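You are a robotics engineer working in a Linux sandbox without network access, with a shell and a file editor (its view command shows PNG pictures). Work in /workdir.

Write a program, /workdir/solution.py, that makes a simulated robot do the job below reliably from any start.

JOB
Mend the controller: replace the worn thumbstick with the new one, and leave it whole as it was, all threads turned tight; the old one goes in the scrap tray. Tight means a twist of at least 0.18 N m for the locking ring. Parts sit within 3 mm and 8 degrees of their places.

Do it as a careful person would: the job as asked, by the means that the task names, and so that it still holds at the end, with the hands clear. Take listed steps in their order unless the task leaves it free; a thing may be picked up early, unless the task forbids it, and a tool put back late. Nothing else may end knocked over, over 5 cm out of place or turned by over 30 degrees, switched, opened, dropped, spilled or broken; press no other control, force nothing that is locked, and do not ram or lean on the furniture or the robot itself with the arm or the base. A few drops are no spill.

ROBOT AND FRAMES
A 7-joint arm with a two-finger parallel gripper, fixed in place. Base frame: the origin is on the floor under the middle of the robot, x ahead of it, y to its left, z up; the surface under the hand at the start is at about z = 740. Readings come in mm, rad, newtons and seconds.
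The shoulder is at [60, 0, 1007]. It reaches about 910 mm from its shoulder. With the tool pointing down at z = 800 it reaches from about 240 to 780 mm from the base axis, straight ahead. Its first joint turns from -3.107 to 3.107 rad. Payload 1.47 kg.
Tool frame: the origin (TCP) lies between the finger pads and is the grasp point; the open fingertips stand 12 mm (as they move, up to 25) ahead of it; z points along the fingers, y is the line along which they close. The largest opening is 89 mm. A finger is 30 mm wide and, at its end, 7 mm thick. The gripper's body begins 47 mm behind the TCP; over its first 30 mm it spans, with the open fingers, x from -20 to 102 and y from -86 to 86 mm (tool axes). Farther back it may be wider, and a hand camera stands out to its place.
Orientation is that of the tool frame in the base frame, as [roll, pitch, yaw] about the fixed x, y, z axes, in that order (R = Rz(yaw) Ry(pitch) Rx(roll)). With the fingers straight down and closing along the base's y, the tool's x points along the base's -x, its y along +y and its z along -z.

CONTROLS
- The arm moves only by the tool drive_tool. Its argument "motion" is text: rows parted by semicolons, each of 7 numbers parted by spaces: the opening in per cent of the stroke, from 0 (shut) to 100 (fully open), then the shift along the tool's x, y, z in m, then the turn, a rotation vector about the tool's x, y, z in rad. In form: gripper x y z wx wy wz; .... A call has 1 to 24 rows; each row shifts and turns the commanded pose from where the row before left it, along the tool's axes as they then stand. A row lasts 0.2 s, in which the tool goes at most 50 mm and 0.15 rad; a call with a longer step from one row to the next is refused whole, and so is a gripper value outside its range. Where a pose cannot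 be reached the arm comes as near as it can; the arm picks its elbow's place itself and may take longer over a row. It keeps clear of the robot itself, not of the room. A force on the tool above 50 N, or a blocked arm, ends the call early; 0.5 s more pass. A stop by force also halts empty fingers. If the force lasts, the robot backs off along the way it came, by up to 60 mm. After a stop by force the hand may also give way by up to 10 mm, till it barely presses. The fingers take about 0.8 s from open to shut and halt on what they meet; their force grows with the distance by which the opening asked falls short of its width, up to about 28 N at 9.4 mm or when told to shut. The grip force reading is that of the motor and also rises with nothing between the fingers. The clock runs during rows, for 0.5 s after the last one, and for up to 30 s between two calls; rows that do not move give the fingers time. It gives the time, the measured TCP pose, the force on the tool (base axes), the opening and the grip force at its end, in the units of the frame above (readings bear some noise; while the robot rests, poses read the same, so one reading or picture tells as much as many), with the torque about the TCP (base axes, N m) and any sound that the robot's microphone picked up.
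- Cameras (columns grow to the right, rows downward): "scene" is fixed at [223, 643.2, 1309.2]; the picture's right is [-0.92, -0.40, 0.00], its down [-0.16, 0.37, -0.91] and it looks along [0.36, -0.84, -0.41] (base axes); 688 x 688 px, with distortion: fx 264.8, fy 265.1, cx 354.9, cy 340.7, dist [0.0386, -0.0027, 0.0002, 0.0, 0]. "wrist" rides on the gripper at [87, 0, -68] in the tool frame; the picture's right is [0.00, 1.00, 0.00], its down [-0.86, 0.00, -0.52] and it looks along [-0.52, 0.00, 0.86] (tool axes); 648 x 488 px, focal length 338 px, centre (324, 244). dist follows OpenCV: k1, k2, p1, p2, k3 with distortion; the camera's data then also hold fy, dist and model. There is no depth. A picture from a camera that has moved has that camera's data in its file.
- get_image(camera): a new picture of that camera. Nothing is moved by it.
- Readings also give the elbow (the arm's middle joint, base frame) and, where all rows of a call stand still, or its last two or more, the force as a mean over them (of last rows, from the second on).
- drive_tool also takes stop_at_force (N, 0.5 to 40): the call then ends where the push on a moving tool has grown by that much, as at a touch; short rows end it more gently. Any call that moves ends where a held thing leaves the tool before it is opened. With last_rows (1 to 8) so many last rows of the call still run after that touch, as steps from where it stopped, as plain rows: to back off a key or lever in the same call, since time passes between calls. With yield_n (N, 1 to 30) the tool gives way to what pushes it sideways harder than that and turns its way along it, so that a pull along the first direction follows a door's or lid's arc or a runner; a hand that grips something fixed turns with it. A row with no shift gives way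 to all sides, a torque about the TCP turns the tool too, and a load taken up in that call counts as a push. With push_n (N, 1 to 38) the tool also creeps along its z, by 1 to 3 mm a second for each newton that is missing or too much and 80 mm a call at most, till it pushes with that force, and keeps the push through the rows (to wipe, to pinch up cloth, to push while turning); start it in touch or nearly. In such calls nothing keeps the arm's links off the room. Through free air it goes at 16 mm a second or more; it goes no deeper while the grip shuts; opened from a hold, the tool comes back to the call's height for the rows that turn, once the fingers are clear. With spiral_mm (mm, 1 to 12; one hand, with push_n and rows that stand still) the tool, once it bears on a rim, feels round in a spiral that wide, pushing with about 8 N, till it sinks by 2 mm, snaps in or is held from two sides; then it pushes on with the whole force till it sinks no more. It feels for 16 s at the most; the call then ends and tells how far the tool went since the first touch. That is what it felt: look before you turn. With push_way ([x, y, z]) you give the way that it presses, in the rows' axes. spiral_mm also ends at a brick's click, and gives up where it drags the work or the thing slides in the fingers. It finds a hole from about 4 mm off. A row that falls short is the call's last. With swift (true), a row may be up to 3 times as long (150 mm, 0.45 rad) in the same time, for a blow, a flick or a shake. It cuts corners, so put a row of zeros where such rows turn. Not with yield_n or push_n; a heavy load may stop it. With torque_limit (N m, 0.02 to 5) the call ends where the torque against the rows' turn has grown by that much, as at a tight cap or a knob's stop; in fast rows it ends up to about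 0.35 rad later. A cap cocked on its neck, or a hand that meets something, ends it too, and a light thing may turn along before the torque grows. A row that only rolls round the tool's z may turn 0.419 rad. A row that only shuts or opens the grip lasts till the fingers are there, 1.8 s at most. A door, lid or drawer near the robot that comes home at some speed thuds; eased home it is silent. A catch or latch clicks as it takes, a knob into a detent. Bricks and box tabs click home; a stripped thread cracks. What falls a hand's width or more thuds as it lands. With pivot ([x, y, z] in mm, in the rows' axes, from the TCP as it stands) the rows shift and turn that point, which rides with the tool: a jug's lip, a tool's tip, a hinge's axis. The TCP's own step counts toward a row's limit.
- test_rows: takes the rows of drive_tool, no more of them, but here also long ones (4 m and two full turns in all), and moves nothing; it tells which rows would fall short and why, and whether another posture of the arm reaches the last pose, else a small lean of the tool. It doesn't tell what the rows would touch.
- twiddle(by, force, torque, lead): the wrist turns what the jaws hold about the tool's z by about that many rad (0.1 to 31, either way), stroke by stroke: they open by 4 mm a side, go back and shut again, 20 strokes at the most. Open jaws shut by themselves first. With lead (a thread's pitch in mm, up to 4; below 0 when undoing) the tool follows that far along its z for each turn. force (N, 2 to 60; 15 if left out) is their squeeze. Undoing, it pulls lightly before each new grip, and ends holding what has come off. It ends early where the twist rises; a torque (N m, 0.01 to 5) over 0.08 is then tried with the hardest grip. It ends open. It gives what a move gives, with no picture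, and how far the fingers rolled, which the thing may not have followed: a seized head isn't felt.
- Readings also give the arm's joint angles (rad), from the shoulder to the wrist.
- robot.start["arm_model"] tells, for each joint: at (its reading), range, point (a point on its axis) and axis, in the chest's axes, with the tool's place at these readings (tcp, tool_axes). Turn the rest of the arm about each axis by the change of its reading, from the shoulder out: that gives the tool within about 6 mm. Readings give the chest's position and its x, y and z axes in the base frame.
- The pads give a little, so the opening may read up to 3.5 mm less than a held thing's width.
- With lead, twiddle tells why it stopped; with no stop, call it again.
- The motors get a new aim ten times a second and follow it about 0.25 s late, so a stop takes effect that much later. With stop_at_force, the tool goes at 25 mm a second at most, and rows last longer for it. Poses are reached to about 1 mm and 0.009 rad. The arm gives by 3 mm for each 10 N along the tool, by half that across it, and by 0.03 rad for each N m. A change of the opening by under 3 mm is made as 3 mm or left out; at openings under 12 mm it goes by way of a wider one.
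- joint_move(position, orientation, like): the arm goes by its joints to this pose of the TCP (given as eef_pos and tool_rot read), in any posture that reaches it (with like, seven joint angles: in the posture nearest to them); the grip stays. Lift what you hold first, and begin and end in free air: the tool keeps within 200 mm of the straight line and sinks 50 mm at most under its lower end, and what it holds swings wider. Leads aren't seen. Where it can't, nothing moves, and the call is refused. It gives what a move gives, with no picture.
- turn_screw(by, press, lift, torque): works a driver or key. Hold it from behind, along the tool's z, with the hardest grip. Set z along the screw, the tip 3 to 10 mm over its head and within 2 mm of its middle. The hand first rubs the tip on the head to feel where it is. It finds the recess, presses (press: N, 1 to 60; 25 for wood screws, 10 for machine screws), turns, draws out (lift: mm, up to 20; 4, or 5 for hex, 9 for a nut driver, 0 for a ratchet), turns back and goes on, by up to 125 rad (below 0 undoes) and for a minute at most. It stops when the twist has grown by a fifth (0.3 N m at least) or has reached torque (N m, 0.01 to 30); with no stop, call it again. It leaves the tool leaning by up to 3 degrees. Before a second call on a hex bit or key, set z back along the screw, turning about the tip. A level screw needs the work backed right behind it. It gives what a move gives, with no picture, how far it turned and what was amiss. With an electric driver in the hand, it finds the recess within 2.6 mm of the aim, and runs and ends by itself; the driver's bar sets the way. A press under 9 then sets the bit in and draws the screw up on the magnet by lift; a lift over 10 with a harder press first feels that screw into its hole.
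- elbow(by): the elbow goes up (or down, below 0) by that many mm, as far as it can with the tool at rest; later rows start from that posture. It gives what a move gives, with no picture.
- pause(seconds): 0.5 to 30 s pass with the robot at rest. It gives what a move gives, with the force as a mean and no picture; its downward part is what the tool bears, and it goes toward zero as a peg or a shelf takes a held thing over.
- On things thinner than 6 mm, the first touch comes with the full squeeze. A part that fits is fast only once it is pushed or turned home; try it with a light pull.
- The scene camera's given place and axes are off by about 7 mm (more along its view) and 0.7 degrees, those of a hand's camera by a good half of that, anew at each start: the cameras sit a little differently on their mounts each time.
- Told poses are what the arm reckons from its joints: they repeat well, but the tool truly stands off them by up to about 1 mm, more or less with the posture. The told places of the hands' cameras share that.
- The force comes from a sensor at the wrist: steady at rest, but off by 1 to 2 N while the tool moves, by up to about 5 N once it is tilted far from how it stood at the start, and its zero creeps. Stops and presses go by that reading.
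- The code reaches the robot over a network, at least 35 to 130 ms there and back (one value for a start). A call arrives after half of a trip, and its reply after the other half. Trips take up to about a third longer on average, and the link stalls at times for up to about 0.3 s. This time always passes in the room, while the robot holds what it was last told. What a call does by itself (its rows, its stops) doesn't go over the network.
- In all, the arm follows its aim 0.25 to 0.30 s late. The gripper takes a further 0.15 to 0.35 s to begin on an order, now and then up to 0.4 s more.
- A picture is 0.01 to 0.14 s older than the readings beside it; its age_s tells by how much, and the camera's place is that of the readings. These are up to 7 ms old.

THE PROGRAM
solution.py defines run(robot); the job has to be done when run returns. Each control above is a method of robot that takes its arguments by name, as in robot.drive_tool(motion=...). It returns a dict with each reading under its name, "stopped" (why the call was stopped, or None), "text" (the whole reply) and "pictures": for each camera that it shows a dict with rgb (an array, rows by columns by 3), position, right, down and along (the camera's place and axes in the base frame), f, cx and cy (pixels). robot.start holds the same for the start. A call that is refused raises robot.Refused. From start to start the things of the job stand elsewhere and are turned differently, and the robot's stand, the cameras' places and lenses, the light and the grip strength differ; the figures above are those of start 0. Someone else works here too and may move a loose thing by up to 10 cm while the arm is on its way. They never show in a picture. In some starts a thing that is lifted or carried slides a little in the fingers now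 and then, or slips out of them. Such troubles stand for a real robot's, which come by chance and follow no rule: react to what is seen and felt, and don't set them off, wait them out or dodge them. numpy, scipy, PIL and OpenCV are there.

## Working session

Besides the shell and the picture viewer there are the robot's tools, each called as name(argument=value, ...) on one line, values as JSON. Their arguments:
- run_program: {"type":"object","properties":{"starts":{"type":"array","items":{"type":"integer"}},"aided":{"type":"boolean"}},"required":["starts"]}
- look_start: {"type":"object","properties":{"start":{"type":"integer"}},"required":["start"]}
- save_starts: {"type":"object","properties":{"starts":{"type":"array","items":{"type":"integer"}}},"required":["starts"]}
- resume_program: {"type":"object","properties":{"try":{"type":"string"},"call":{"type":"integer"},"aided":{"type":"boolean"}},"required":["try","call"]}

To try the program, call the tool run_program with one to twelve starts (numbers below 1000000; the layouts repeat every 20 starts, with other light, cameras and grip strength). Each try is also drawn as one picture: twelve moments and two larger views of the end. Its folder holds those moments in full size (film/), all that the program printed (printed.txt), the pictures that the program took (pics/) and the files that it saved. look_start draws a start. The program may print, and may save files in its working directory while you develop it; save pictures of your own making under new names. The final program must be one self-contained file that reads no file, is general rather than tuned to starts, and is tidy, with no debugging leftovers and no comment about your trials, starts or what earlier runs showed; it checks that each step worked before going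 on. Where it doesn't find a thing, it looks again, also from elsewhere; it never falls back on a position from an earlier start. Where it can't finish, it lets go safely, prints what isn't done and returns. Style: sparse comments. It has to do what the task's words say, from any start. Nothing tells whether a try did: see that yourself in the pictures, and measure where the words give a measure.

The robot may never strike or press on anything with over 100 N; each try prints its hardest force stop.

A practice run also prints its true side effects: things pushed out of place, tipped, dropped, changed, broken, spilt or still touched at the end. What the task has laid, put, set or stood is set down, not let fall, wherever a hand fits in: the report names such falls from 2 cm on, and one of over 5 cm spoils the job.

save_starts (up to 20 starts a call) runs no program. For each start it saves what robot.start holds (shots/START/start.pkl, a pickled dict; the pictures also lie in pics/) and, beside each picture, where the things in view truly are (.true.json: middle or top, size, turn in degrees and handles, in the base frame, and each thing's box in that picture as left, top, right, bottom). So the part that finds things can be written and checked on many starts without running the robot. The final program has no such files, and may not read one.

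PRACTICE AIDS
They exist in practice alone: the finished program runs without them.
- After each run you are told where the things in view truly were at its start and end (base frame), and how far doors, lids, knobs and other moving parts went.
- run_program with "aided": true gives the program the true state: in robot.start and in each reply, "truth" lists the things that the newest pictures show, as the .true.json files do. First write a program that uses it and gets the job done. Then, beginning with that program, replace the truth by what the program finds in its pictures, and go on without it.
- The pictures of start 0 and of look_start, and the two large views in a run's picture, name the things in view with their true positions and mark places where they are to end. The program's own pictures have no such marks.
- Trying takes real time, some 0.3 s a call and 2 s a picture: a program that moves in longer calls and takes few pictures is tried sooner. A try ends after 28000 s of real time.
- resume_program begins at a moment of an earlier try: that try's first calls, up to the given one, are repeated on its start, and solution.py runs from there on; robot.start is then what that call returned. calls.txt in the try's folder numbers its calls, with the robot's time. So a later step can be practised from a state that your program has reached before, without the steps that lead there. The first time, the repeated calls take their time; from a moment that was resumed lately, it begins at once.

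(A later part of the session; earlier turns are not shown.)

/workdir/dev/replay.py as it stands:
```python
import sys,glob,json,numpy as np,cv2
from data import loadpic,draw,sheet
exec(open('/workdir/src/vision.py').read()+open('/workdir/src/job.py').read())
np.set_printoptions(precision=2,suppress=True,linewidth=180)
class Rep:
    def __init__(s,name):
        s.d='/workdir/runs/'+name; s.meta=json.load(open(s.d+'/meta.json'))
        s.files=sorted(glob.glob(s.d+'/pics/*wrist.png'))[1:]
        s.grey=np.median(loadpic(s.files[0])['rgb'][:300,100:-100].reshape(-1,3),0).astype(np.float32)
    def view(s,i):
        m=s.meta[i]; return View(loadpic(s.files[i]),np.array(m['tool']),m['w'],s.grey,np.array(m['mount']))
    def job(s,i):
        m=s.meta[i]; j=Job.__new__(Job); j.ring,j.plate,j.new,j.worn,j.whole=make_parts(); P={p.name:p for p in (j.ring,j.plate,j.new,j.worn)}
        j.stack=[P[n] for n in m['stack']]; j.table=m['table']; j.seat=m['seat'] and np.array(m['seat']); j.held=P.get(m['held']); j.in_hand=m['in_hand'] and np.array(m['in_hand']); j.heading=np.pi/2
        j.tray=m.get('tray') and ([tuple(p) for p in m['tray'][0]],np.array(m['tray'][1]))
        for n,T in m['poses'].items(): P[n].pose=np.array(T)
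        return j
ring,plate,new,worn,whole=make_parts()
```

```bash
cd /workdir && cat -n src/job.py
```

```text
     1	
     2	
     3	# ---------------------------------------------------------------- the arm
     4	
     5	SHOULDER = np.array([60.0, 0.0])
     6	UPRIGHT_REACH = 708
     7	LEANS = -0.45, 1.22
     8	ASIDE = 1.5     # from the bearing: a hand that leans far must point sideways, or the wrist meets the table
     9	
    10	
    11	class Stuck(Exception):
    12	    pass
    13	
    14	
    15	class Dropped(Exception):
    16	    pass
    17	
    18	
    19	def wrap(angle, period=2 * np.pi):
    20	    return (angle + period / 2) % period - period / 2 if period else 0.0
    21	
    22	
    23	def bearing(point):
    24	    return np.arctan2(point[1] - SHOULDER[1], point[0] - SHOULDER[0])
    25	
    26	
    27	def reach_of(T):
    28	    return np.linalg.norm(T[:2, 3] - SHOULDER)
    29	
    30	
    31	def hand(position, heading, lean=0.0):
    32	    """A tool pose with the fingers down and the camera on the heading's side, raised by the lean."""
    33	    return pose(position, heading * Z) @ pose(turn=np.pi * X) @ pose(turn=lean * Y)
    34	
    35	
    36	def heading_of(tool):
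    37	    """Counted so that going from one heading to another never winds the wrist past its stop."""
    38	    ahead = bearing(tool[:3, 3])
    39	    return ahead + wrap(np.arctan2(tool[0, 1], -tool[1, 1]) - ahead)
    40	
    41	
    42	def turn_between(A, B):
    43	    return Rotation.from_matrix(A[:3, :3].T @ B[:3, :3]).as_rotvec()
    44	
    45	
    46	def distance(A, B):
    47	    return np.linalg.norm(A[:3, 3] - B[:3, 3])
    48	
    49	
    50	class Arm:
    51	    def __init__(self, robot):
    52	        self.robot, self.opening, self.holding = robot, 100.0, False
    53	        self.read(robot.start)
    54	        self.aim = self.tool
    55	
    56	    def read(self, reply):
    57	        self.tool = pose(reply['eef_pos'], Rotation.from_euler('xyz', reply['tool_rot']).as_rotvec())
    58	        self.width, self.twist = reply['gripper_width'], reply['ft_torque'][2]
    59	        self.force = np.array(reply.get('mean force', reply['ft_force']))
    60	        self.wrist_over = abs(reply['joint angles'][4]) > 1.6
    61	
    62	    def drive(self, rows, **options):
    63	        motion = '; '.join(' '.join(f'{v:.4f}' for v in (self.opening, *row)) for row in rows)
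    64	        reply = self.robot.drive_tool(motion=motion, **options)
    65	        self.read(reply)
    66	        if reply['stopped']:
    67	            self.aim = self.tool
    68	        if self.holding and (self.width < 8 or 'left the tool' in (reply['stopped'] or '')):
    69	            self.holding = False
    70	            raise Dropped
    71	        if reply['stopped'] and not options:
    72	            raise Stuck('the arm was stopped on its way')
    73	        return bool(reply['stopped'])
    74	
    75	    def go(self, goal, step=30.0, turn=0.135, rest=0, **options):
    76	        """Moves in a straight line; tells whether one of the given stops ended the move."""
    77	        start, rows = self.aim, []
    78	        swing = heading_of(goal) - heading_of(start)
    79	        lean = turn_between(pose(turn=swing * Z) @ start, goal)
    80	        count = int(max(distance(start, goal) / step, (abs(swing) + np.linalg.norm(lean)) / turn)) + 1
    81	        for share in np.arange(1, count + 1) / count:
    82	            T = pose(turn=share * swing * Z) @ start @ pose(turn=share * lean)
    83	            T[:3, 3] = start[:3, 3] + share * (goal[:3, 3] - start[:3, 3])
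    84	            row = np.round([*apply(inv(self.aim), T[:3, 3]) / 1000, *turn_between(self.aim, T)], 4)
    85	            self.aim = self.aim @ pose(1000 * row[:3], row[3:])
    86	            rows.append(row)
    87	        rows += [np.zeros(6)] * rest
    88	        stopped = any(self.drive(rows[i:i + 24], **options) for i in range(0, len(rows), 24))
    89	        if distance(self.tool, self.aim) > 5:
    90	            self.aim = self.tool
    91	        return stopped
    92	
    93	    def creep(self, goal, force=3.0, step=1.5):
    94	        """Goes on from where the tool truly is, which takes out the joints' play; tells whether it touched."""
    95	        self.aim, before = self.tool, self.force
    96	        return self.go(goal, step=step, stop_at_force=force) or self.force[2] - before[2] > force
    97	
    98	    def set_width(self, width):
    99	        self.opening = min(100.0, width / 0.888)
   100	
   101	    def grip(self, width):
   102	        self.set_width(width)
   103	        self.holding = False
   104	        self.drive([np.zeros(6)])
   105	
   106	    def unfold(self, goal):
   107	        ahead = bearing(goal[:3, 3])
   108	        try:
   109	            self.read(self.robot.joint_move(
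   110	                position=goal[:3, 3].tolist(), orientation=Rotation.from_matrix(goal[:3, :3]).as_euler('xyz').tolist(),
   111	                like=[float(ahead), 0.3, 0.0, 1.5, 0.0, 1.2, float(ahead - heading_of(goal))]))
   112	            self.aim = goal if distance(self.tool, goal) < 3 else self.tool
   113	        except self.robot.Refused:
   114	            self.go(goal)
   115	
   116	
   117	# ---------------------------------------------------------------- the job
   118	
   119	BOARD_HEIGHT = 30.0
   120	PITCH = 2.0
   121	STROKE = np.radians([-50, 70])
   122	TIGHT = 0.33
   123	BACK = pose([0, 0, -50])
   124	
   125	
   126	class Job:
   127	    def __init__(self, robot):
   128	        self.robot, self.arm = robot, Arm(robot)
   129	        self.ring, self.plate, self.new, self.worn, self.whole = make_parts()
   130	        self.stack = [self.worn, self.plate, self.ring]
   131	        self.table, self.heading = 740.0, np.pi / 2
   132	        self.mount, self.grey = np.eye(4), None
   133	        self.seat = self.tray = self.held = self.in_hand = None
   134	        self.bare = np.zeros(FLOOR_PLAN.shape[:2], bool)
   135	
   136	    # ------------------------------------------------------------ looking
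   137	
   138	    def look(self):
   139	        picture = self.robot.get_image(camera='wrist')['pictures']['wrist']
   140	        if self.grey is None:
   141	            self.grey = np.median(picture['rgb'][:300, 100:-100].reshape(-1, 3), 0).astype(np.float32)
   142	        return View(picture, self.arm.tool, self.arm.width, self.grey, self.mount)
   143	
   144	    def travel(self, goal):
   145	        """Goes to a pose by way of a height at which hand and load clear everything."""
   146	        def raised(T):
   147	            return moved(T, Z * max(0.0, self.table + 112 - T[2, 3]))
   148	
   149	        def upright(T):
   150	            return raised(hand(T[:3, 3], heading_of(T)) if tilt_of(T) < 140 else T)
   151	
   152	        def follow(*poses):
   153	            for T in poses:
   154	                if distance(T, arm.aim) > 0.5 or np.linalg.norm(turn_between(T, arm.aim)) > 0.01:
   155	                    arm.go(T)
   156	
   157	        arm = self.arm
   158	        follow(raised(arm.aim), upright(arm.aim))
   159	        if arm.wrist_over:
   160	            arm.go(self.lookout(bearing(arm.aim[:3, 3]), 430))
   161	            arm.unfold(arm.aim)
   162	        follow(upright(goal), raised(goal), goal)
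   163	
   164	    def lookout(self, angle, radius=540):
   165	        position = SHOULDER + radius * np.array([np.cos(angle), np.sin(angle)])
   166	        return hand([*position, self.table + 290], angle + np.radians(85))
   167	
   168	    def tour(self, first=None):
   169	        """Pictures of the whole table from high up, beginning near the given point."""
   170	        angles = np.radians([48, 36, 22, 6, -10, -26, -42, 62])
   171	        if first is not None:
   172	            angles = sorted(angles, key=lambda a: abs(a - bearing(first) - 0.1))
   173	        for radius in (540, 430):
   174	            for angle in angles:
   175	                self.travel(self.lookout(angle, radius))
   176	                yield self.look()
   177	
   178	    def survey(self):
   179	        self.arm.unfold(self.lookout(np.radians(48)))
   180	        levels = {self.whole: self.table + BOARD_HEIGHT, self.new: self.table + TRAY_FLOOR}
   181	        sightings = {part: [] for part in levels}
   182	        for count, view in enumerate(self.tour(), 1):
   183	            self.bare |= bare_table(view, self.table)
   184	            for part, level in levels.items():
   185	                if part.pose is None:
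   186	                    part.pose = seen_before(find(part, view, level), sightings[part])
   187	            if self.tray is None:
   188	                self.tray = find_tray(view, self.table)
   189	            missing = [part.name for part in levels if part.pose is None] + ['scrap tray'] * (self.tray is None)
   190	            if count >= 4 and not missing:
   191	                break
   192	        else:
   193	            raise Stuck('could not find the ' + ' or the '.join(missing))
   194	        self.seat = self.whole.pose
   195	        aside = bearing(self.seat[:3, 3]) + np.radians(80)
   196	        self.heading = aside + wrap(yaw_of(self.seat) - aside, np.pi / 2)
   197	
   198	    def touch_table(self):
   199	        self.arm.set_width(0)
   200	        tool = hand(self.free_spot() + Z * tip_ahead(0), self.heading)
   201	        self.travel(moved(tool, 22 * Z))
   202	        if not self.arm.creep(moved(tool, -14 * Z), 2.5):
   203	            raise Stuck('did not feel the table')
   204	        self.table = self.arm.tool[2, 3] - tip_ahead(0)
   205	
   206	    def calibrate(self):
   207	        """Finds how the camera truly sits, by looking at the controller from several sides."""
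   208	        self.arm.set_width(89)
   209	        level, sightings = self.table + BOARD_HEIGHT, []
   210	        for swing, height in ((0, 115), (STROKE[0], 85), (STROKE[1], 85), (0, 80)):
   211	            self.travel(hand([*self.seat[:2, 3], level + height], self.heading + swing))
   212	            view = self.look()
   213	            found = find(self.whole, view, self.seat[2, 3], self.seat[:3, 3], 60)
   214	            if found:
   215	                self.seat = found[0][1]
   216	                sightings.append((view, self.seat))
   217	        if len(sightings) < 3:
   218	            raise Stuck('could not see the controller from close by')
   219	        self.mount, seat, error = calibrate(self.whole.shape, sightings, level)
   220	        self.set_seat(seat)
   221	        if error > 0.8:
   222	            raise Stuck('the views of the controller do not agree')
   223	
   224	    def set_seat(self, seat):
   225	        self.seat = seat
   226	        for part in self.stack:
   227	            part.pose = seat @ pose(part.place)
   228	
   229	    def see_controller(self, view):
   230	        """Updates the controller's pose, as it has some play in its cradle."""
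   231	        quality, T = best_fit(assembly(self.stack), [self.seat], view, grid(X, Y, 4, 1),
   232	                              [2, 2, 0.1, 0.001, 0.001, 0.03])
   233	        if quality > 0.35:
   234	            self.set_seat(pose([*T[:2, 3], self.seat[2, 3]], yaw_of(T) * Z))
   235	        return quality > 0.35
   236	
   237	    def see(self, part, view):
   238	        """Updates the part's pose if it shows about where it was."""
   239	        if part in self.stack:
   240	            return self.see_controller(view)
   241	        view.screens += [(assembly(self.stack), self.seat), self.tray]
   242	        fits = [best_fit(part.shape, [part.pose], view, grid(X, Y, 13.5, 1.5), [4, 4, 3, 0.02, 0.02, 0.1])]
   243	        x, y, z = apply(part.pose, part.middle)
   244	        if fits[0][0] < 0.9 and z < self.table + 30:
   245	            fits.append(fit_resting(part, view, [x, y, self.table + 1]))
   246	        quality, T = max(fits, key=lambda f: f[0])
   247	        if quality > AGREE and colouring(part, T, view) > AGREE:
   248	            part.pose = T
   249	            return True
   250	        return False
   251	
   252	    def search_views(self, point):
   253	        """Pictures from all round the point, then of the whole table."""
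   254	        self.arm.set_width(89)
   255	        for swing in (0, 1.1, -0.9):
   256	            self.travel(hand([*within(point[:2], 620), self.table + 190], self.heading + swing) @ pose(40 * X))
   257	            yield self.look()
   258	        yield from self.tour(point)
   259	
   260	    def hunt(self, part):
   261	        """Finds a part that is not where it was; two views have to agree on it, less closely as the search goes on."""
   262	        sightings, quality, best = [], 0.0, None
   263	        for count, view in enumerate(self.search_views(part.pose[:3, 3])):
   264	            if part in self.stack:
   265	                if self.see_controller(view):
   266	                    return
   267	                continue
   268	            view.screens += [(assembly(self.stack), self.seat), self.tray]
   269	            for q, T in (confirm(part, T, earlier, view) for earlier, T in sightings):
   270	                on_neck = distance(T, self.seat) < 30 and tilt_of(T) > 60 and part is self.plate
   271	                if q > quality and 280 < reach_of(T) < 830 and not on_neck:
   272	                    quality, best = q, T
   273	            if quality > max(0.58, 0.78 - 0.04 * count):
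   274	                part.pose = best
   275	                return
   276	            sightings += [(view, T) for level in (1, 17, 33) for _, T in find(
   277	                part, view, self.table + level, view.tool[:3, 3], 250, (fit_resting, fit_propped))]
   278	        raise Stuck(f'could not find the {part.name}')
   279	
   280	    def see_in_hand(self, view):
   281	        """Updates the pose of the held part in the hand."""
   282	        part, spread, before = self.held, [3, 3, 3, 0.05, 0.05, 0.05], view.tool @ self.in_hand
   283	        x, _, z = view.tool[:3, :3].T
   284	        quality, T = best_fit(part.shape, [before], view, grid(x, z, 2, 1), spread)
   285	        if quality < 0.75:
   286	            waist = apply(self.in_hand, part.waist * Z)
   287	            swung = [view.tool @ pose(waist, a * Y) @ moved(self.in_hand, -waist) for a in np.linspace(-0.9, 0.9, 13)]
   288	            rival, U = best_fit(part.shape, swung, view, grid(x, z, 18, 1.5), spread, 5)
   289	            if rival > max(0.65, quality + 0.15) and colouring(part, U, view) > AGREE:
   290	                quality, T = rival, U
   291	        if quality > AGREE:
   292	            self.in_hand = inv(view.tool) @ keep_depth(T, before, view, Z * part.height / 2)
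   293	        view.screens.append((part.shape, view.tool @ self.in_hand))
   294	        return quality > AGREE
   295	
   296	    def see_tray(self):
   297	        """A picture from over the scrap tray, which is sought anew if it has been moved."""
   298	        for _ in range(3):
   299	            place = self.tray[1][:3, 3]
   300	            self.travel(hand([*within(place[:2], 690), self.table + 155], self.heading) @ pose(-25 * X))
< truncated lines 301-417 >
...he tool pose that brings the held part to the target, as near the usual heading as it allows."""
   418	        tool = target @ inv(self.in_hand)
   419	        off = wrap(heading_of(tool) - self.heading)
   420	        return target @ pose(turn=Z * (wrap(off, self.held.period) - off)) @ inv(self.in_hand)
   421	
   422	    def grip_error(self):
   423	        """Where the held part's waist is from where the fingers should have it."""
   424	        part = self.held
   425	        return apply(self.in_hand, part.waist * Z) + Z * (part.bite - tip_ahead(part.width))
   426	
   427	    def upturned(self):
   428	        return self.in_hand[2, 2] > 0.6 and not self.held.side_grips
   429	
   430	    def lean_to_stand(self):
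   431	        """The hand's lean that brings the held part nearest to upright; none if this grip cannot stand it up."""
   432	        x, y, z = self.in_hand[:3, 2]
   433	        lean = np.arctan2(x, -z)
   434	        if not -0.6 < lean < (0.6 if self.held is self.worn else 2.2) or abs(y) > 0.5 or abs(self.grip_error()[0]) > 15:
   435	            return 0.0
   436	        return np.clip(lean, *LEANS)
   437	
   438	    def needs_lane(self):
   439	        return self.upturned() or self.lean_to_stand() > 0.7
   440	
   441	    def stance(self, point):
   442	        """The tool pose that rests the held part on the point."""
   443	        part, ahead, lean = self.held, bearing(point), self.lean_to_stand()
   444	        if self.needs_lane():
   445	            heading = ahead + ASIDE
   446	        elif abs(lean) > 0.2:
   447	            heading = np.clip(heading_of(self.arm.aim), ahead - 0.7, ahead + 0.7)
   448	        else:
   449	            heading = heading_of(self.tool_for(pose(point, yaw_of(self.seat) * Z)))
   450	            heading = np.clip(self.heading + np.clip(wrap(heading - self.heading), -0.9, 1.1), ahead, ahead + 2.8)
   451	        tool = hand((0, 0, 0), heading, lean)
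   452	        body = apply(tool @ self.in_hand, wire(part.shape, X, 3.0)[0])
   453	        return moved(tool, point - np.array([*body.mean(0)[:2], body[:, 2].min()]))
   454	
   455	    def set_down(self, point):
   456	        arm = self.arm
   457	        self.travel(moved(self.stance(point), 35 * Z))
   458	        if self.held is not self.worn:
   459	            self.see_in_hand(self.look())
   460	        tool = self.stance(point)
   461	        arm.go(moved(tool, 22 * Z))
   462	        if not arm.creep(moved(tool, -13 * Z)):
   463	            raise Stuck(f'felt no support under the {self.held.name}')
   464	        self.release()
   465	
   466	    def turn_over(self, part):
   467	        """Takes an upturned part with a hand that leans back, stands it on its rim and trips it."""
   468	        arm, heading = self.arm, heading_of(self.arm.aim)
   469	        point = np.append(apply(part.pose, part.middle)[:2], self.table)
   470	        low, high = (hand(point + height * Z, heading, lean) @ pose([2, 0, 4 - tip_ahead(arm.width - 14)])
   471	                     for lean, height in zip(LEANS, (10, 18)))
   472	        arm.go(low @ BACK)
   473	        if self.reach_down(low) < 6:
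   474	            arm.grip(0)
   475	            self.hold(part)
   476	            self.travel(moved(high, 35 * Z))
   477	            arm.creep(high)
   478	            arm.go(moved(arm.aim, -18 * hand(point, heading)[:3, 0] - 8 * Z), step=2)
   479	            self.release()
   480	
   481	    def park(self, part):
   482	        upturned = self.upturned()
   483	        self.set_down(self.free_spot(self.needs_lane()))
   484	        if upturned and self.see(part, self.look()):
   485	            self.turn_over(part)
   486	        return self.see(part, self.look()) and part.pose[2, 3] < self.table + 14 and tilt_of(part.pose) < 30
   487	
   488	    def scrap(self, part):
   489	        self.see_tray()
   490	        self.set_down(self.tray[1][:3, 3])
   491	        return self.is_scrapped()
   492	
   493	    def is_scrapped(self):
   494	        self.arm.set_width(89)
   495	        view, ((floor,), T) = self.see_tray(), self.tray
   496	        return any(np.all(abs(apply(inv(T), np.r_[p, 0])[:2]) + 6 < floor[3][2:])
   497	                   for p in spots(self.worn, view, T[2, 3]))
   498	
   499	    def well_held(self):
   500	        (x, _, z), tool = self.grip_error(), self.tool_for(self.target(self.held))
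   501	        return abs(x) < 7 and z > -3.5 and tilt_of(tool) > 172 and -1.0 < heading_of(tool) - self.heading < 1.2
   502	
   503	    def target(self, part):
   504	        """Where the part comes to rest when put on; the ring rests on the start of its thread."""
   505	        return self.seat @ pose(part.place) @ pose(Z * 2 * PITCH * (part is self.ring))
   506	
   507	    def insert(self, part):
   508	        """Puts the held part on the controller, or on the table if it has to be taken afresh."""
   509	        if self.well_held() and self.see_both():
   510	            self.travel(self.hover())
   511	            for doubt in (1.0, 1.5, 2.0):
   512	                if not (self.see_in_hand(self.look()) and self.well_held()):
   513	                    break
   514	                if self.feel_in(doubt):
   515	                    self.release()
   516	                    return self.is_seated(part, self.target(part))
   517	                self.arm.go(self.hover(), step=10)
   518	        self.park(part)
   519	        return False
   520	
   521	    def see_both(self):
   522	        """Looks at the controller past the held part; tells whether that part is still well held."""
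   523	        for back, swing in ((35, 0), (50, -0.5), (50, 0.6)):
   524	            self.travel(hand([*self.seat[:2, 3], self.table + 114], self.heading + swing) @ pose(-back * X))
   525	            view = self.look()
   526	            seen = self.see_in_hand(view)
   527	            if self.see_controller(view) and seen:
   528	                return self.well_held()
   529	        return False
   530	
   531	    def hover(self):
   532	        return moved(self.tool_for(self.target(self.held)), Z * (self.held.entry + 9))
   533	
   534	    def feel_in(self, doubt):
   535	        """Lowers the held part; where it catches, lifts it a little and tries the likeliest spot left."""
   536	        arm, part = self.arm, self.held
   537	        tool, offsets = self.tool_for(self.target(part)), grid(X, Y, 4, 0.25)
   538	        chance, gaps = np.exp(-0.5 * np.sum(offsets ** 2, 1) / doubt ** 2), (part.entry + 3, part.entry / 2 + 3)
   539	        for _ in range(5):
   540	            for gap in (*gaps, -3):
   541	                if arm.creep(moved(tool, offsets[chance.argmax()] + Z * gap), step=1.0):
   542	                    break
   543	            miss = arm.tool[:3, 3] - tool[:3, 3]
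   544	            if miss[2] < 1.5:
   545	                return True
   546	            chance *= 1 - 0.85 * np.exp(-np.sum((offsets - miss)[:, :2] ** 2, 1) / 1.6)
   547	            gaps = miss[2] + 3.5, miss[2] + 1.5
   548	        return False
   549	
   550	    def is_seated(self, part, target):
   551	        view = self.look()
   552	        view.screens.append((assembly([p for p in self.stack if p is not part]), self.seat))
   553	        guess = target @ pose(turn=Z * wrap(yaw_of(part.pose) - yaw_of(target), part.period))
   554	        quality, T = best_fit(part.shape, [moved(guess, Z * z) for z in (0, 3, 6)], view, grid(X, Y, 4, 1),
   555	                              [2, 2, 3, 0.03, 0.03, 0.05])
   556	        if quality < AGREE:
   557	            return False
   558	        part.pose, off = T, inv(target) @ T
   559	        if np.hypot(*off[:2, 3]) > 4.5 or abs(off[2, 3]) > 2 or tilt_of(off) > 5:
   560	            return False
   561	        if part not in self.stack:
   562	            self.stack.append(part)
   563	        return True
   564	
   565	    def handle(self, part, deliver):
   566	        """Takes the part and delivers it, anew if it slips out or does not end up right."""
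   567	        for _ in range(9):
   568	            try:
   569	                if self.held is not part:
   570	                    self.pick(part)
   571	                if deliver(part):
   572	                    return
   573	            except Dropped:
   574	                part.pose, self.held = pose([*self.arm.tool[:2, 3], self.table]), None
   575	                self.hunt(part)
   576	        raise Stuck(f'could not put the {part.name} in its place')
   577	
   578	    def take_out(self):
   579	        """If the worn thumbstick goes astray once it is out, mending goes on and it is sought again at the end."""
   580	        try:
   581	            self.handle(self.worn, self.scrap)
   582	        except Stuck:
   583	            if self.worn in self.stack or self.held:
   584	                raise
   585	
   586	    # ------------------------------------------------------------ the thread
   587	
   588	    def take_ring(self, swing):
   589	        """Shuts the fingers on the ring where it sits, just clear of the controller's handle."""
   590	        arm = self.arm
   591	        tool = hand([*self.seat[:2, 3], self.seat[2, 3] + 6.6 + tip_ahead(self.ring.width)], self.heading + swing)
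   592	        if distance(arm.aim, tool) > 10:
   593	            arm.set_width(self.ring.width + 14)
   594	            self.travel(moved(tool, 30 * Z))
   595	            if any(arm.creep(moved(tool, Z * gap), 5, 2.5) for gap in (10, 0)):
   596	                raise Stuck('could not reach the locking ring')
   597	            arm.aim = arm.tool
   598	        else:
   599	            arm.grip(self.ring.width + 12)
   600	            arm.go(tool)
   601	        free = arm.force[2], arm.twist
   602	        arm.grip(0)
   603	        if abs(arm.width - self.ring.width) > 3:
   604	            raise Stuck('the fingers missed the locking ring')
   605	        return tool, *free
   606	
   607	    def unscrew(self, least_strokes):
   608	        """Turns the ring until a light pull lifts it without the controller; ends holding it."""
   609	        arm, swing = self.arm, STROKE[1] - STROKE[0]
   610	        for stroke in range(1, 16):
   611	            tool, free_force, _ = self.take_ring(STROKE[0])
   612	            tool = tool @ pose(-Z * PITCH * swing / (2 * np.pi), -Z * swing)
   613	            arm.go(tool)
   614	            if stroke < least_strokes:
   615	                continue
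   616	            self.ring.pose = self.target(self.ring)
   617	            self.hold(self.ring)
   618	            arm.go(moved(tool, 5 * Z), step=1.5, rest=4)
   619	            if free_force - arm.force[2] < 0.7:
   620	                self.stack.remove(self.ring)
   621	                return
   622	            arm.go(tool, step=1.5)
   623	            self.held = None
   624	        raise Stuck('the locking ring does not come off')
   625	
   626	    def screw_on(self):
   627	        arm, swing = self.arm, STROKE[1] - STROKE[0]
   628	        for _ in range(12):
   629	            tool, _, _ = self.take_ring(STROKE[1])
   630	            tool = tool @ pose(Z * (0.4 + PITCH * swing / (2 * np.pi)), Z * swing)
   631	            if arm.go(tool, turn=0.09, torque_limit=0.15):
   632	                return True
   633	        return False
   634	
   635	    def tighten(self):
   636	        """Turns in small steps until the ring resists with enough twist."""
   637	        arm = self.arm
   638	        tool, _, free_twist = self.take_ring(0.5)
   639	        twists = []
   640	        while len(twists) < 45 and max(twists, default=0) < TIGHT:
   641	            arm.go(tool @ pose(turn=Z * 0.02 * (len(twists) + 1)), rest=2)
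   642	            twists.append(arm.twist - free_twist)
   643	        return max(twists) > 0.75 * TIGHT
   644	
   645	    def lock(self):
   646	        for _ in range(3):
   647	            self.handle(self.ring, self.insert)
   648	            tight = self.screw_on() and self.tighten()
   649	            self.arm.grip(self.ring.width + 14)
   650	            self.arm.go(self.arm.aim @ BACK, step=15)
   651	            if self.is_seated(self.ring, self.seat @ pose(self.ring.place)) and tight:
   652	                return
   653	            self.handle(self.ring, self.park)
   654	        raise Stuck('the locking ring does not turn tight')
   655	
   656	    # ------------------------------------------------------------ all of it
   657	
   658	    def steps(self):
   659	        return [('find everything', self.survey),
   660	                ('feel the table', self.touch_table),
   661	                ('measure the controller', self.calibrate),
   662	                ('unscrew the locking ring', lambda: self.handle(self.ring, self.park)),
   663	                ('take off the face plate', lambda: self.handle(self.plate, self.park)),
   664	                ('take out the worn thumbstick', self.take_out),
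   665	                ('fit the new thumbstick', lambda: self.handle(self.new, self.insert)),
   666	                ('put the face plate back', lambda: self.handle(self.plate, self.insert)),
   667	                ('screw the locking ring tight', self.lock),
   668	                ('leave the worn thumbstick in the scrap tray', lambda: self.is_scrapped() or self.handle(self.worn, self.scrap))]
   669	
   670	    def withdraw(self):
   671	        """Sets down whatever is held and takes the hand clear."""
   672	        if self.held is not None:
   673	            with suppress(Stuck, Dropped, self.robot.Refused):
   674	                tool = hand(self.free_spot(), self.heading)
   675	                self.travel(moved(tool, 75 * Z))
   676	                self.arm.creep(tool, step=3)
   677	        with suppress(Stuck, self.robot.Refused):
   678	            self.arm.grip(self.arm.width + 14)
   679	            self.travel(self.lookout(bearing(self.arm.tool[:3, 3]), 450))
   680	
   681	
   682	def seen_before(found, sightings):
   683	    """The pose that two views agree on, if any; printed pictures of parts shift between views."""
   684	    agreed = [(q + r, T) for q, T in found for r, U in sightings if np.hypot(*(T - U)[:2, 3]) < 14]
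   685	    sightings += found
   686	    return max(agreed, key=lambda f: f[0], default=(0, None))[1]
   687	
   688	
   689	def within(point, radius):
   690	    return SHOULDER + (point - SHOULDER) * min(1.0, radius / np.linalg.norm(point - SHOULDER))
   691	
   692	
   693	def run(robot):
   694	    job = Job(robot)
   695	    steps = job.steps()
   696	    try:
   697	        while steps:
   698	            steps[0][1]()
   699	            steps.pop(0)
   700	        print('The controller is mended.')
   701	    except (Stuck, Dropped, robot.Refused) as trouble:
   702	        print(f'Stopped: {trouble}. Not done: ' + '; '.join(name for name, _ in steps) + '.')
   703	    job.withdraw()
```

```bash
cd /workdir && sed -n 296,420p src/job.py; cat dev/x_res.py; cat dev/mkresume.py; cat dev/hooks.py; cat dev/build.sh
```

```text
    def see_tray(self):
        """A picture from over the scrap tray, which is sought anew if it has been moved."""
        for _ in range(3):
            place = self.tray[1][:3, 3]
            self.travel(hand([*within(place[:2], 690), self.table + 155], self.heading) @ pose(-25 * X))
            view = self.look()
            close = find_tray(view, self.table)
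            tray = close or next(filter(None, (find_tray(v, self.table) for v in self.tour(place))), None)
            self.tray = tray or self.tray
            if close:
                return view
        raise Stuck('could not find the scrap tray')

    def free_spot(self, leaning=False):
        """Bare table near the controller, on the robot's side of it; a leaning hand needs a lane of it."""
        free = self.bare.copy()
        for part in (self.ring, self.plate, self.new, self.worn):
            if part.pose is not None and part is not self.held:
                free &= np.linalg.norm(FLOOR_PLAN - part.pose[:2, 3], axis=-1) > part.size / 2
        free &= np.linalg.norm(FLOOR_PLAN - self.tray[1][:2, 3], axis=-1) > 65
        room = CELL * cv2.distanceTransform(free.astype(np.uint8), cv2.DIST_L2, 5)
        if leaning:
            heading = bearing(FLOOR_PLAN.T).T + ASIDE
            way = np.dstack([np.sin(heading), np.cos(heading)])
            cells = (FLOOR_PLAN - FLOOR_PLAN[0, 0])[..., ::-1]
            room = np.min([cv2.remap(room, np.float32((cells + along * way) / CELL), None, cv2.INTER_NEAREST)
                           for along in (-200, -140, -70, 0, 70)], 0)
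        reach = np.linalg.norm(FLOOR_PLAN - SHOULDER, axis=-1)
        cost = np.linalg.norm(FLOOR_PLAN - self.seat[:2, 3], axis=-1) + 10 * np.maximum(0, 70 + 25 * leaning - room)
        cost[(reach < 340) | (reach > min(600, reach_of(self.seat) - 50)) | (room < 45)] = np.inf
        if np.isinf(cost.min()):
            raise Stuck('found no free place on the table')
        return np.append(FLOOR_PLAN.reshape(-1, 2)[cost.argmin()], self.table)

    # ------------------------------------------------------------ taking and putting

    def grips(self, part):
        """Tool poses that could take the part as it lies, each with the width between the pads, the best first."""
        T, ahead = part.pose, bearing(part.pose[:3, 3])
        lying, far = 12 < tilt_of(T) < 168, reach_of(T @ pose(Z * part.waist)) > UPRIGHT_REACH
        heading = np.arctan2(T[1, 2], T[0, 2])
        if far and not lying:
            heading = ahead
        elif 168 <= tilt_of(T) < 177.5:
            heading = self.heading + wrap(heading - self.heading, np.pi)
        elif not lying:
            heading = self.heading + np.clip(wrap(yaw_of(T) - yaw_of(self.seat), part.period), -0.9, 1.1)
        ways = [(part.waist, swing, 0, part.width) for swing in np.radians([0, 90, -45, 45])]
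        for height, swing, slide, width in part.side_grips if part.side_grips and tilt_of(T) > 50 else ways:
            off = np.clip(wrap(heading + swing - ahead, np.pi if far else 2 * np.pi), -2.9, 2.9)
            if far and abs(off) > 0.8:
                continue
            # Leaning adds reach, and keeps the camera off whatever stands behind the controller.
            lean = 0.52 * (far or (lying and abs(off) < 0.8 and reach_of(T) > reach_of(self.seat) + 10))
            tips = hand(apply(T, Z * height), ahead + off, lean) @ pose([slide, 0, min(part.bite, 5 if lean else 6 if lying else 10)])
            lift = max(0.0, self.table + 1.5 + 12 * np.sin(lean) - tips[2, 3])
            yield moved(tips, lift * (Z + tips[:3, 2] * [2, 2, 0])) @ pose(-Z * tip_ahead(width)), width

    def approach(self, part, misses):
        """Goes over the part. After misses, other grips are tried, with the fingers less wide."""
        choices = list(self.grips(part))
        tool, width = choices[max(0, misses - 1) % len(choices)]
        self.arm.set_width(width + (8 if misses else 16))
        if distance(tool @ BACK, self.arm.tool) > 15 or np.linalg.norm(turn_between(tool, self.arm.tool)) > 0.2:
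            self.travel(tool @ BACK)
        return tool, width

    def pick(self, part):
        if part is self.ring and part in self.stack:
            return self.unscrew(7)
        misses = 0
        for _ in range(14):
            before = part.pose
            self.approach(part, misses)
            if not self.see(part, self.look()):
                self.hunt(part)
            if part is self.ring and distance(part.pose, self.target(part)) < 7 and tilt_of(part.pose) < 20:
                self.stack.append(part)
                return self.unscrew(0)
            if distance(part.pose, before) > 15:
                misses = 0
                continue
            tool, width = self.approach(part, misses)
            if self.reach_down(tool) < 6 + (misses > 1) * part.bite / 2 and self.close_on(part, width):
                if part in self.stack:
                    self.stack.remove(part)
                return
            misses += 1
            self.arm.go(self.arm.aim @ BACK)
        raise Stuck(f'could not take the {part.name}')

    def reach_down(self, tool):
        """Tells by how much the open fingers fell short."""
        self.arm.go(tool @ pose(-32 * Z))
        if any(self.arm.creep(tool @ pose(-gap * Z), 4, 2.5) for gap in (10, 0)):
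            self.arm.go(self.arm.aim @ pose(-Z))
        return distance(self.arm.tool, tool)

    def close_on(self, part, width):
        arm, before, view = self.arm, part.pose, self.look()
        if self.see(part, view) and distance(part.pose, before) > 6:
            return False
        part.pose = settle(part.pose, view, [self.table, self.table + TRAY_FLOOR * (part is self.new)])
        arm.grip(0)
        if not -3 < arm.width - width < 7:
            arm.grip(width + 8)
            return False
        self.hold(part)
        return True

    def hold(self, part):
        self.held, self.in_hand, self.arm.holding = part, inv(self.arm.tool) @ part.pose, True
        self.in_hand[1, 3] -= apply(self.in_hand, part.middle)[1]

    def release(self):
        part, arm = self.held, self.arm
        part.pose, self.held = arm.tool @ self.in_hand, None
        arm.grip(arm.width + 14)
        arm.go(arm.aim @ BACK, step=15)

    def tool_for(self, target):
        """The tool pose that brings the held part to the target, as near the usual heading as it allows."""
        tool = target @ inv(self.in_hand)
        off = wrap(heading_of(tool) - self.heading)
        return target @ pose(turn=Z * (wrap(off, self.held.period) - off)) @ inv(self.in_hand)

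def _steps(s):
    import base64, zlib
    m = {'call': 21, 'tool': [[-0.021202041989746442, 0.9997598123630821, 0.0055489637951722445, 621.2], [0.9997732109937726, 0.02119057009067156, 0.0021180931126787866, 200.8], [0.0019999986666670837, 0.005592613250300754, -0.9999823611856192, 850.1], [0.0, 0.0, 0.0, 1.0]], 'w': 89.0, 'mount': [[1.0, 0.0, 0.0, 0.0], [0.0, 1.0, 0.0, 0.0], [0.0, 0.0, 1.0, 0.0], [0.0, 0.0, 0.0, 1.0]], 'table': 739.9, 'seat': [[0.9998764590395536, -0.0044480567970304466, 0.01507585650151864, 621.2251741794793], [0.004476755504054513, 0.9999882300483703, -0.0018704076786561377, 201.16668530221907], [-0.015067359379828579, 0.0019376675302665996, 0.9998846034047435, 774.6831519721262], [0.0, 0.0, 0.0, 1.0]], 'stack': ['worn thumbstick', 'face plate', 'locking ring'], 'held': None, 'in_hand': None, 'poses': {'new thumbstick': [[0.9684680246416636, -0.24895133295450067, -0.009639453659388642, 658.3989468522307], [0.24897119330292727, 0.9685104731422819, 0.000899065642597077, 390.0458714583591], [0.009112088234349456, -0.003270662607275438, 0.999953135208905, 738.1403283653915], [0.0, 0.0, 0.0, 1.0]]}, 'tray': [[[11, -3, -1, [0, 0, 67.0, 50.0], None]], [[2.220446049250313e-16, -1.0, 0.0, 624.0], [1.0, 2.220446049250313e-16, 0.0, -13.0], [0.0, 0.0, 1.0, 744.0], [0.0, 0.0, 0.0, 1.0]]]}
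    s.bare = np.unpackbits(np.frombuffer(zlib.decompress(base64.b64decode('eNrVnU+O3LgVxiVoBtoEkLdZDJRVLpHMKEfyCSwCXniRRY7go4SBB/Bqpo9gDrLwLk2jF6ZhgkxXVXdRIh//iHxvPKVFLxrVrJ8+fu8jpRaprns+Jrs7Oqxj2TUrsZrtP+ltuwyr3elu26z+w8uw7zWO1e64b5fRyGDwZPiybVfhyfBm265Ak0GtzxK0y7tR0SLKOzgszw1t8k5OxuVy+jhVsTgua7+iVUXvwnD02m2uMA4VRWPozM6n+2Yb5XX+99zQJu/glJztlxVN3smhWfsOryrWaxeN1/JFqIrenfOpA+0DUug8jeqf+EmGj3iZvl7hRmsWNHkH18psEUPHTW78omiriqtfzWARq8I1pnwZLI4Mv/jNagQZzGRXTHmfZZBWr5jyOk3fWUx5n2VY1eI3axBk+I8ND4UiQ3i0hM5Tp61Qu6xZhn9BzRoEGTSyvJZGXjf6fg3b5Rhu+GAxq8I1EhpCY8gAHBIh0aGDIyQ6cMwIvfYB9brqellpDpbvWDoA+R22BtTzgW9O9tr+b5cDDkyabM87HynwJdmuigtmjtwMSITOdKhgZlso73gs7tPN2nizLb3m/ng4GMtpk1017A/G55CRgUebVQ0mu0Idjbkcro6KZZpwTbQPZENNPHl0OTxXGbLtykjaNZm3ek4xV7fbNXVb7Ri91rbLupbMyadGwmbv0XutwGZVvRYdiHOHKp2PHDxyM6tHm/1aYbXsRAicljab92yHe3zz1toBMu8LhNQBzNtzBJtBxkJIHcC8vUFIHaDXZtWeOhrylTg2uBX22rwvwBGp1/rdL0e0yJk3hV2dkBzCVa5VU2cGA4aicP31YKqqQoIhw68uMLNcccw7X/ry+XsnJPP2Z3HcJz4hmdcfct7jmLe3GIdCnIglzevh3lsk8+5x6ywG9JqH+wZrljPT9NoeV6H1Gg6uofFuGDk4uEHkIOFqIlxBg2vTuF+xzOvh3mGZd49rsMyLpa5M4OoFrdd2uG/xImenrqq+GvZ7ba/ua7TI2eE2yCtpzOBHDlIy+JGDhitocG0Sl2OZd4+r1xXHvB7uf7HM66lb716ZvNU0vscxrzcff8AaKDyNFqTImbC8a3Bu5GV6DQ3X6zW0ZjURrqDBtRS4j5fmigL3wTPvhDBtgsy7MZ9ltddqoXk3uG/N+AbNvLsTeYlmXjzv7s2L16whwpU0uLteQ8TVRLiCBtcS4SoiXE6Da4hwJQ3u1ryYuJoIV9DgWiJcSYTLaHA1Ea6gwbVEuIoIl9PgGiJcSYO7Ma+lMS8urqDBtUS4igiX0eBqIlxBg2uJcBURLqfBNUS4kgb3al5kXN383FTavKOlMe9KY15sXE6Da4hwBQ2uJcJVRLicBtcQ4Uoa3OfIwcbVRLiCBtcS4SoiXE6Da4hwZSvunOq1tY7oZP0p0Wtjve0jSLwaNxlWpho3na2yGpcln75jrbhLQnt8XEGDa4lwVSvunLBgg3eHROS0lNqSiBx83LP4BLiKCJfTeNfQePfcay3qzomvJVBX05jhHDkEuJYIV7WZoU+cDkGQnc1LgStpcE/fS1Bqp14lSIZzr1HgGiJcSYP7+IGbwq1bK5FLhlOSLQRBZm4LVxPh8tvCZTS4igi3cilZrtRkMe7n88/3hclQjKtOwfS/52vfHK4oxdXdZf62FuGaYtz9fUU0XL4DzN1l1KW43r8GWObGEi/F3a+TUwUzsmO4a5G67LZwOxpc+a1xGYg7J64minDV/lnqzHzXHMadi3A5Fu6noIJRcL01j1i4pgs+fQx3AnE1sFXOIdwOyt0v/kRJNuIuVy37oDCP4a6huiqwm8QotYfw+dcOQV29MP9fwKLRu2ektwwBN1TXhP+x5hjqimA81o3q9i6SRx+i1bvAxjYKA/cyS/keE3eGcWXXFmSDwx38Cm7NXRTcqLqjXxIE6goaXE2EyzGSQQTThwrccEZmwukDO467BN4NcdVx3OEb4koi3PJVhio+3xXBA1OifFFk3Aw2eGDKoODK3wtXV+DaAlx+HBeYMzA/cSpwhxBXBbjsOO4aw518hiJcs3/2Lo17ZEGv6d89NtEDN50CXHl4Qe9r4B5ZG+5FN+8e2eq+Y/JKomr9sdgUiPZxTcNy6Z9fzv+0g0XGBW4b+r9oXt3NfTqOgmvgkmjGFeCghoMbzKLbcSV0YYmwdt7/L49EWuoPv3GnGdd/kErg7kzgZemM3S6nwdW3hauIcNlt4XY0uJIG1xDhitvC5TS4+rZwFREuo8GVRLjdTeEaIlxxW7icBlcT4TIaXHVbuJIIl2gdnMRbB/cbUBLtuPLu/rEQvApux/3r7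iFCjYSrngjXfQU34677u/1YuML77zvSokh/S2CFgsuDXacxcIFNvRGWnEpok+zmFbIM3INcNOIK+E0CjQt6ZWzL9DbccJfkv3klMaG02vX/9lzXLuz5+HMrbmSj+w/emVQOspG9UCsXo6vc20Dq1s6z3GsPZBVu/uUlVbgi+5aGqp0JTBbXVOFyGlydxdXYuJP3iQnDuVe8ul01WBa3YFcN9mI5jCsh3A9+D02HcaE9S74EPfRyTA8OAW5+i5XLKf9YWMFPeAUb2LDwqZUsbmZ7oLczfK8r+/qh9G5GvIfvxojc63zAzZeuG42qEyRwe8PkcOG9oj5e/3xw33wIlyfVPUEqQKUsrkqqy7cvzSgMnAtuYuOw+8s1B3QRo3O4yY3DTn896xpck9zn7PxbDrztJYub3JaNn3/LgI1/WQvuZSGqO+NXa0k+Dp5MEzh0DU7/4XMR7mKjm97dO4P+HfriSlzjmHrwfS853JS6AnZ7Lh+HmHc/x4w0leTj9hEPCNd0yLhRBQcMXBH5i1w++rhjdlowluRjgLtmp55Fcd6ncVkXN0MSd07iii7xUhlejWu6hMd0PS5PqJDHFTFciOiuGNdEcQGODgEX8MLLqSQfk7ga8MLkSi2Vj10K90/A6Ym+CHdK4PJ/hJ9/5YbLWlz5HYDBh5J8PONqGBcyUa+dul0Ol8O4YEC140LenFQzrgStzoaSfDzjKhAXrNBVXnFNFpdBuAam6MpxJYjLQRWO4IITGLCvF+NweQ2uUfCnxRU3/dbRNYL7Kxx7pbijJ/+arPvlCK6BcAUMoQ/gcgBXRbqYd0tJPp7a0QCuiUxcNrgsh8sAXBZxzgFcBeCKyPRNteHKGAPL6L+Z6ckQ18TqRzm7JJsdvA+siVPs7RZXVuCKeE9MDbgymiKss6W4IsDV0emQzLh7g2tC3PhU3qkrcrg8wOVRP6pyXB3gyniWst5W4+ougTsX5WPv1cyaOMFz9Jfl4+a2msNlcVz33vLjuCI5UhXj+kg6ObAW48rE4BnOA/qifNy9ixYYjXxcURjnvSfmmjDl813OOlzVJXHXUly+xzWpWZYuzMfzuLrHZSlc3pd5bAxwRepy0a2wTsfu5Mk0JlSbt4GTte7+tFeT/KwLnC5XaXKflyyN+6ZI3N7/4kWkcX8oEjfEVemL8ddF4p4Q9nL+lB6vry9j7LK4u/MeWPq+112RuCHuXzK36crEPeFmvhm4R5gVt+vzHwFxWR6XVeDKPK46gGuK5iEHcVf3DmtxEPf/Vr2GFQ==')), np.uint8))[:s.bare.size].reshape(s.bare.shape) > 0
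    s.grey = np.array([141.0, 139.0, 132.0], np.float32); s.mount = np.array(m['mount']); s.table = m['table']; s.seat = np.array(m['seat'])
    P = {p.name: p for p in (s.ring, s.plate, s.new, s.worn)}
    s.stack = [P[n] for n in m['stack']]; s.held = P.get(m['held']); s.in_hand = m['in_hand'] and np.array(m['in_hand'])
    s.tray = ([tuple(p) for p in m['tray'][0]], np.array(m['tray'][1]))
    for n, T in m['poses'].items(): P[n].pose = np.array(T)
    s.arm.set_width(0 if s.held else s.arm.width); s.arm.holding = bool(s.held)
    def show(tag, p):
        s.look(); t = _T.get(p.name); _b.print(tag, s.arm.tool[:3, 3], s.arm.force, s.arm.width, t and (t['centre'], t['tilt']))
    def go():
        arm = s.arm; sw = STROKE[1] - STROKE[0]
        def pz(t=0.5):
            r = s.robot.pause(seconds=t); return r.get("mean force", r["ft_force"])[2]
        def st():
            s.look(); t = _T["locking ring"]; return t["centre"], t["yaw"], t["tilt"], _T["controller body"]["centre"]
        def test(tag):
            tool = arm.aim; a = pz(); arm.go(moved(tool, 5 * Z), step=1.5); b = pz(); r = st(); arm.go(tool, step=1.5); _b.print(tag, "before", a, "lifted", b, r)
        def turn(sign):
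            tool, f, t = s.take_ring(STROKE[sign > 0]); _b.print("in" if sign > 0 else "out", arm.go(tool @ pose(sign * Z * 0.67, sign * Z * sw), turn=0.09, torque_limit=0.15), round(np.degrees(heading_of(arm.tool) - heading_of(tool))), arm.twist, st())
        turn(-1); turn(1); test("pull"); turn(-1); test("pull"); turn(-1); test("pull"); turn(1); turn(1); test("pull"); turn(-1); turn(-1); test("pull")
        
    return [('resumed', go)]
Job.steps = _steps
# mkresume.py RUN PIC 'statements'  -> x_res.py (restores the job's state as at that picture)
from replay import *
import base64,zlib
R=Rep(sys.argv[1]); m=R.meta[int(sys.argv[2])]
bare=np.zeros(FLOOR_PLAN.shape[:2],bool)
for i,k in enumerate(R.meta):
    if k['tool'][2][3]<1000: break
    bare|=bare_table(R.view(i),740)
m={k:v for k,v in m.items() if k!='truth'}
body='\n'.join('        '+l for l in sys.argv[3].split('\n'))
open('x_res.py','w').write('''
def _steps(s):
    import base64, zlib
    m = %r
    s.bare = np.unpackbits(np.frombuffer(zlib.decompress(base64.b64decode(%r)), np.uint8))[:s.bare.size].reshape(s.bare.shape) > 0
    s.grey = np.array(%r, np.float32); s.mount = np.array(m['mount']); s.table = m['table']; s.seat = np.array(m['seat'])
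    P = {p.name: p for p in (s.ring, s.plate, s.new, s.worn)}
    s.stack = [P[n] for n in m['stack']]; s.held = P.get(m['held']); s.in_hand = m['in_hand'] and np.array(m['in_hand'])
    s.tray = ([tuple(p) for p in m['tray'][0]], np.array(m['tray'][1]))
    for n, T in m['poses'].items(): P[n].pose = np.array(T)
    s.arm.set_width(0 if s.held else s.arm.width); s.arm.holding = bool(s.held)
    def show(tag, p):
        s.look(); t = _T.get(p.name); _b.print(tag, s.arm.tool[:3, 3], s.arm.force, s.arm.width, t and (t['centre'], t['tilt']))
    def go():
%s
    return [('resumed', go)]
Job.steps = _steps
'''%(m,base64.b64encode(zlib.compress(np.packbits(bare).tobytes(),9)).decode(),R.grey.tolist(),body))
print('call',m['call'])


# ==== dev instrumentation
import builtins as _b, json as _json, traceback as _tb, time as _time
np.set_printoptions(precision=2, suppress=True, linewidth=200)
_f = open('log.txt', 'w'); _T = {}; _N = [0]; _meta = []; _job = [None]
def _log(*a): _b.print(*a, file=_f, flush=True)
class _Proxy:
    def __init__(s, r): s._r = r; s.start = r.start; s.Refused = r.Refused
    def __getattr__(s, n):
        def call(**k):
            r = getattr(s._r, n)(**k); _N[0] += 1
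            for t in r.get('truth') or []:
                if 'centre' in t: _T[t['name']] = t
            if n == 'get_image':
                j = _job[0]
                _meta.append(dict(call=_N[0], tool=j.arm.tool.tolist(), w=j.arm.width, mount=j.mount.tolist(), table=j.table, seat=None if j.seat is None else j.seat.tolist(), stack=[p.name for p in j.stack],
                                  held=j.held and j.held.name, in_hand=None if j.in_hand is None else j.in_hand.tolist(), poses={p.name: p.pose.tolist() for p in (j.ring, j.plate, j.new, j.worn) if p.pose is not None}, tray=j.tray and [j.tray[0], j.tray[1].tolist()], truth=r.get('truth')))
                _json.dump(_meta, open('meta.json', 'w')); _log('   #%d pic' % _N[0], len(_meta) - 1)
            else:
                a = _job[0].arm
                extra = [l[:160] for l in r['text'].split('\n') if l.split(':')[0] not in ('time','eef_pos','tool_rot','ft_force','ft_torque','gripper_width','grasp_force','joint angles','elbow','chest position','chest axes',"joints allow a turn about the tool's z of", 'mean force') and not l.startswith('truth') and l != r['stopped']]
                _log('   #%d' % _N[0], 't%.0f' % r['time'], r['eef_pos'], r['tool_rot'], 'e', np.round(r['eef_pos'] - a.aim[:3, 3], 1), 'F', r.get('mean force', r['ft_force']), 'T', r['ft_torque'], 'w', r['gripper_width'], 'q', np.round(r['joint angles'], 1), *[f'{x}={v}' for x, v in k.items() if x not in ('motion', 'like', 'position', 'orientation')],
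                     ('STOP ' + r['stopped'][:70].replace('the force on the tool changed by as much as was ask', 'touch')) if r['stopped'] else '', *['>> ' + e for e in extra])
            return r
        return call
def _err(name, T, period=None):
    t = _T.get(name)
    if t is None or T is None: return ''
    h = {'locking ring': 6.2, 'face plate': 9}.get(name, 14.6)
    return 'ERR %s yaw %.1f tilt %.1f/%s' % (np.round(apply(T, h * Z) - t['centre'], 1), np.degrees(wrap(yaw_of(T) - np.radians(t['yaw'] + 90), np.pi / 2)) if 'ring' not in name else 0, tilt_of(T), t['tilt'])
_Q = []
_bf = best_fit
def best_fit(*a, **k):
    r = _bf(*a, **k); _Q.append(round(float(r[0]), 2)); return r
def _d(T): return None if T is None else '%s y%.1f t%.1f' % (np.round(T[:3, 3], 1), np.degrees(yaw_of(T)), tilt_of(T))
def _wrapm(name, after=None):
    f = getattr(Job, name)
    def g(s, *a, **k):
        p = [x.name for x in a if isinstance(x, Part)]
        if after is None: _log(name.upper(), *p)
        del _Q[:]
        try: r = f(s, *a, **k)
        except BaseException as e:
            _log('!!', name, *p, type(e).__name__, e); raise
        if after: _log(' ', name, *p, r if isinstance(r, (bool, np.bool_)) else '', _Q[:8], after(s, *a))
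        elif r is not None: _log(' =', name, r)
        return r
    setattr(Job, name, g)
for _n in 'pick park scrap insert feel_in unscrew screw_on tighten turn_over withdraw'.split(): _wrapm(_n)
_wrapm('survey', lambda s: (_d(s.seat), _d(s.new.pose), s.tray[1][:2, 3], np.degrees(s.heading)))
_wrapm('touch_table', lambda s: s.table)
_wrapm('calibrate', lambda s: (_d(s.seat), s.mount[:3, 3], _err('face plate', s.seat @ pose(s.plate.place))))
_wrapm('see_controller', lambda s, v: (_d(s.seat), _T.get('controller body', {}).get('centre'), _T.get('controller body', {}).get('yaw')))
_wrapm('see', lambda s, p, v: (_d(p.pose), _err(p.name, p.pose)))
_wrapm('see_in_hand', lambda s, v: (np.round(apply(s.in_hand, s.held.waist * Z) + [0, 0, s.held.bite - tip_ahead(s.held.width)], 1), np.round(np.degrees(s.in_hand[:2, 2]), 1), _err(s.held.name, v.tool @ s.in_hand)))
_wrapm('hunt'); _wrapm('hunt', lambda s, p: (_d(p.pose), _err(p.name, p.pose)))
_C = []
_cf = confirm
def confirm(*a):
    r = _cf(*a)
    if r[0] > 0.3: _log('   confirm %.2f' % r[0], _d(r[1]), _err(a[0].name, r[1]))
    return r
_wrapm('reach_down', lambda s, t: round(distance(s.arm.tool, t), 1))
_wrapm('is_seated', lambda s, p, t: (_d(inv(t) @ p.pose), _err(p.name, p.pose)))
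_wrapm('hold', lambda s, p: (np.round(apply(s.in_hand, p.waist * Z) + [0, 0, p.bite - tip_ahead(p.width)], 1), _err(p.name, s.arm.tool @ s.in_hand)))
_wrapm('is_scrapped', lambda s: s.tray[1][:2, 3])
_init = Job.__init__
def _newinit(s, r): _job[0] = s; _init(s, r)
Job.__init__ = _newinit
_run = run
def run(robot):
    t = _time.process_time()
    try: _run(_Proxy(robot))
    except Exception: _log(_tb.format_exc()); _b.print('EXC', _tb.format_exc()[-300:])
    _log('cpu %.0f' % (_time.process_time() - t))
#!/bin/bash
# build.sh [extra dev files...] ; "final" = no hooks
cd /workdir
if [ "$1" = final ]; then cat src/vision.py src/job.py > solution.py; else cat src/vision.py src/job.py dev/hooks.py "$@" > solution.py; fi
python3 -m py_compile solution.py && wc -l solution.py
```

```bash
cd /workdir && sed -i 's/STROKE\[sign > 0\]/STROKE[int(sign > 0)]/' dev/x_res.py && dev/build.sh dev/x_res.py
```

```text
1294 solution.py
```

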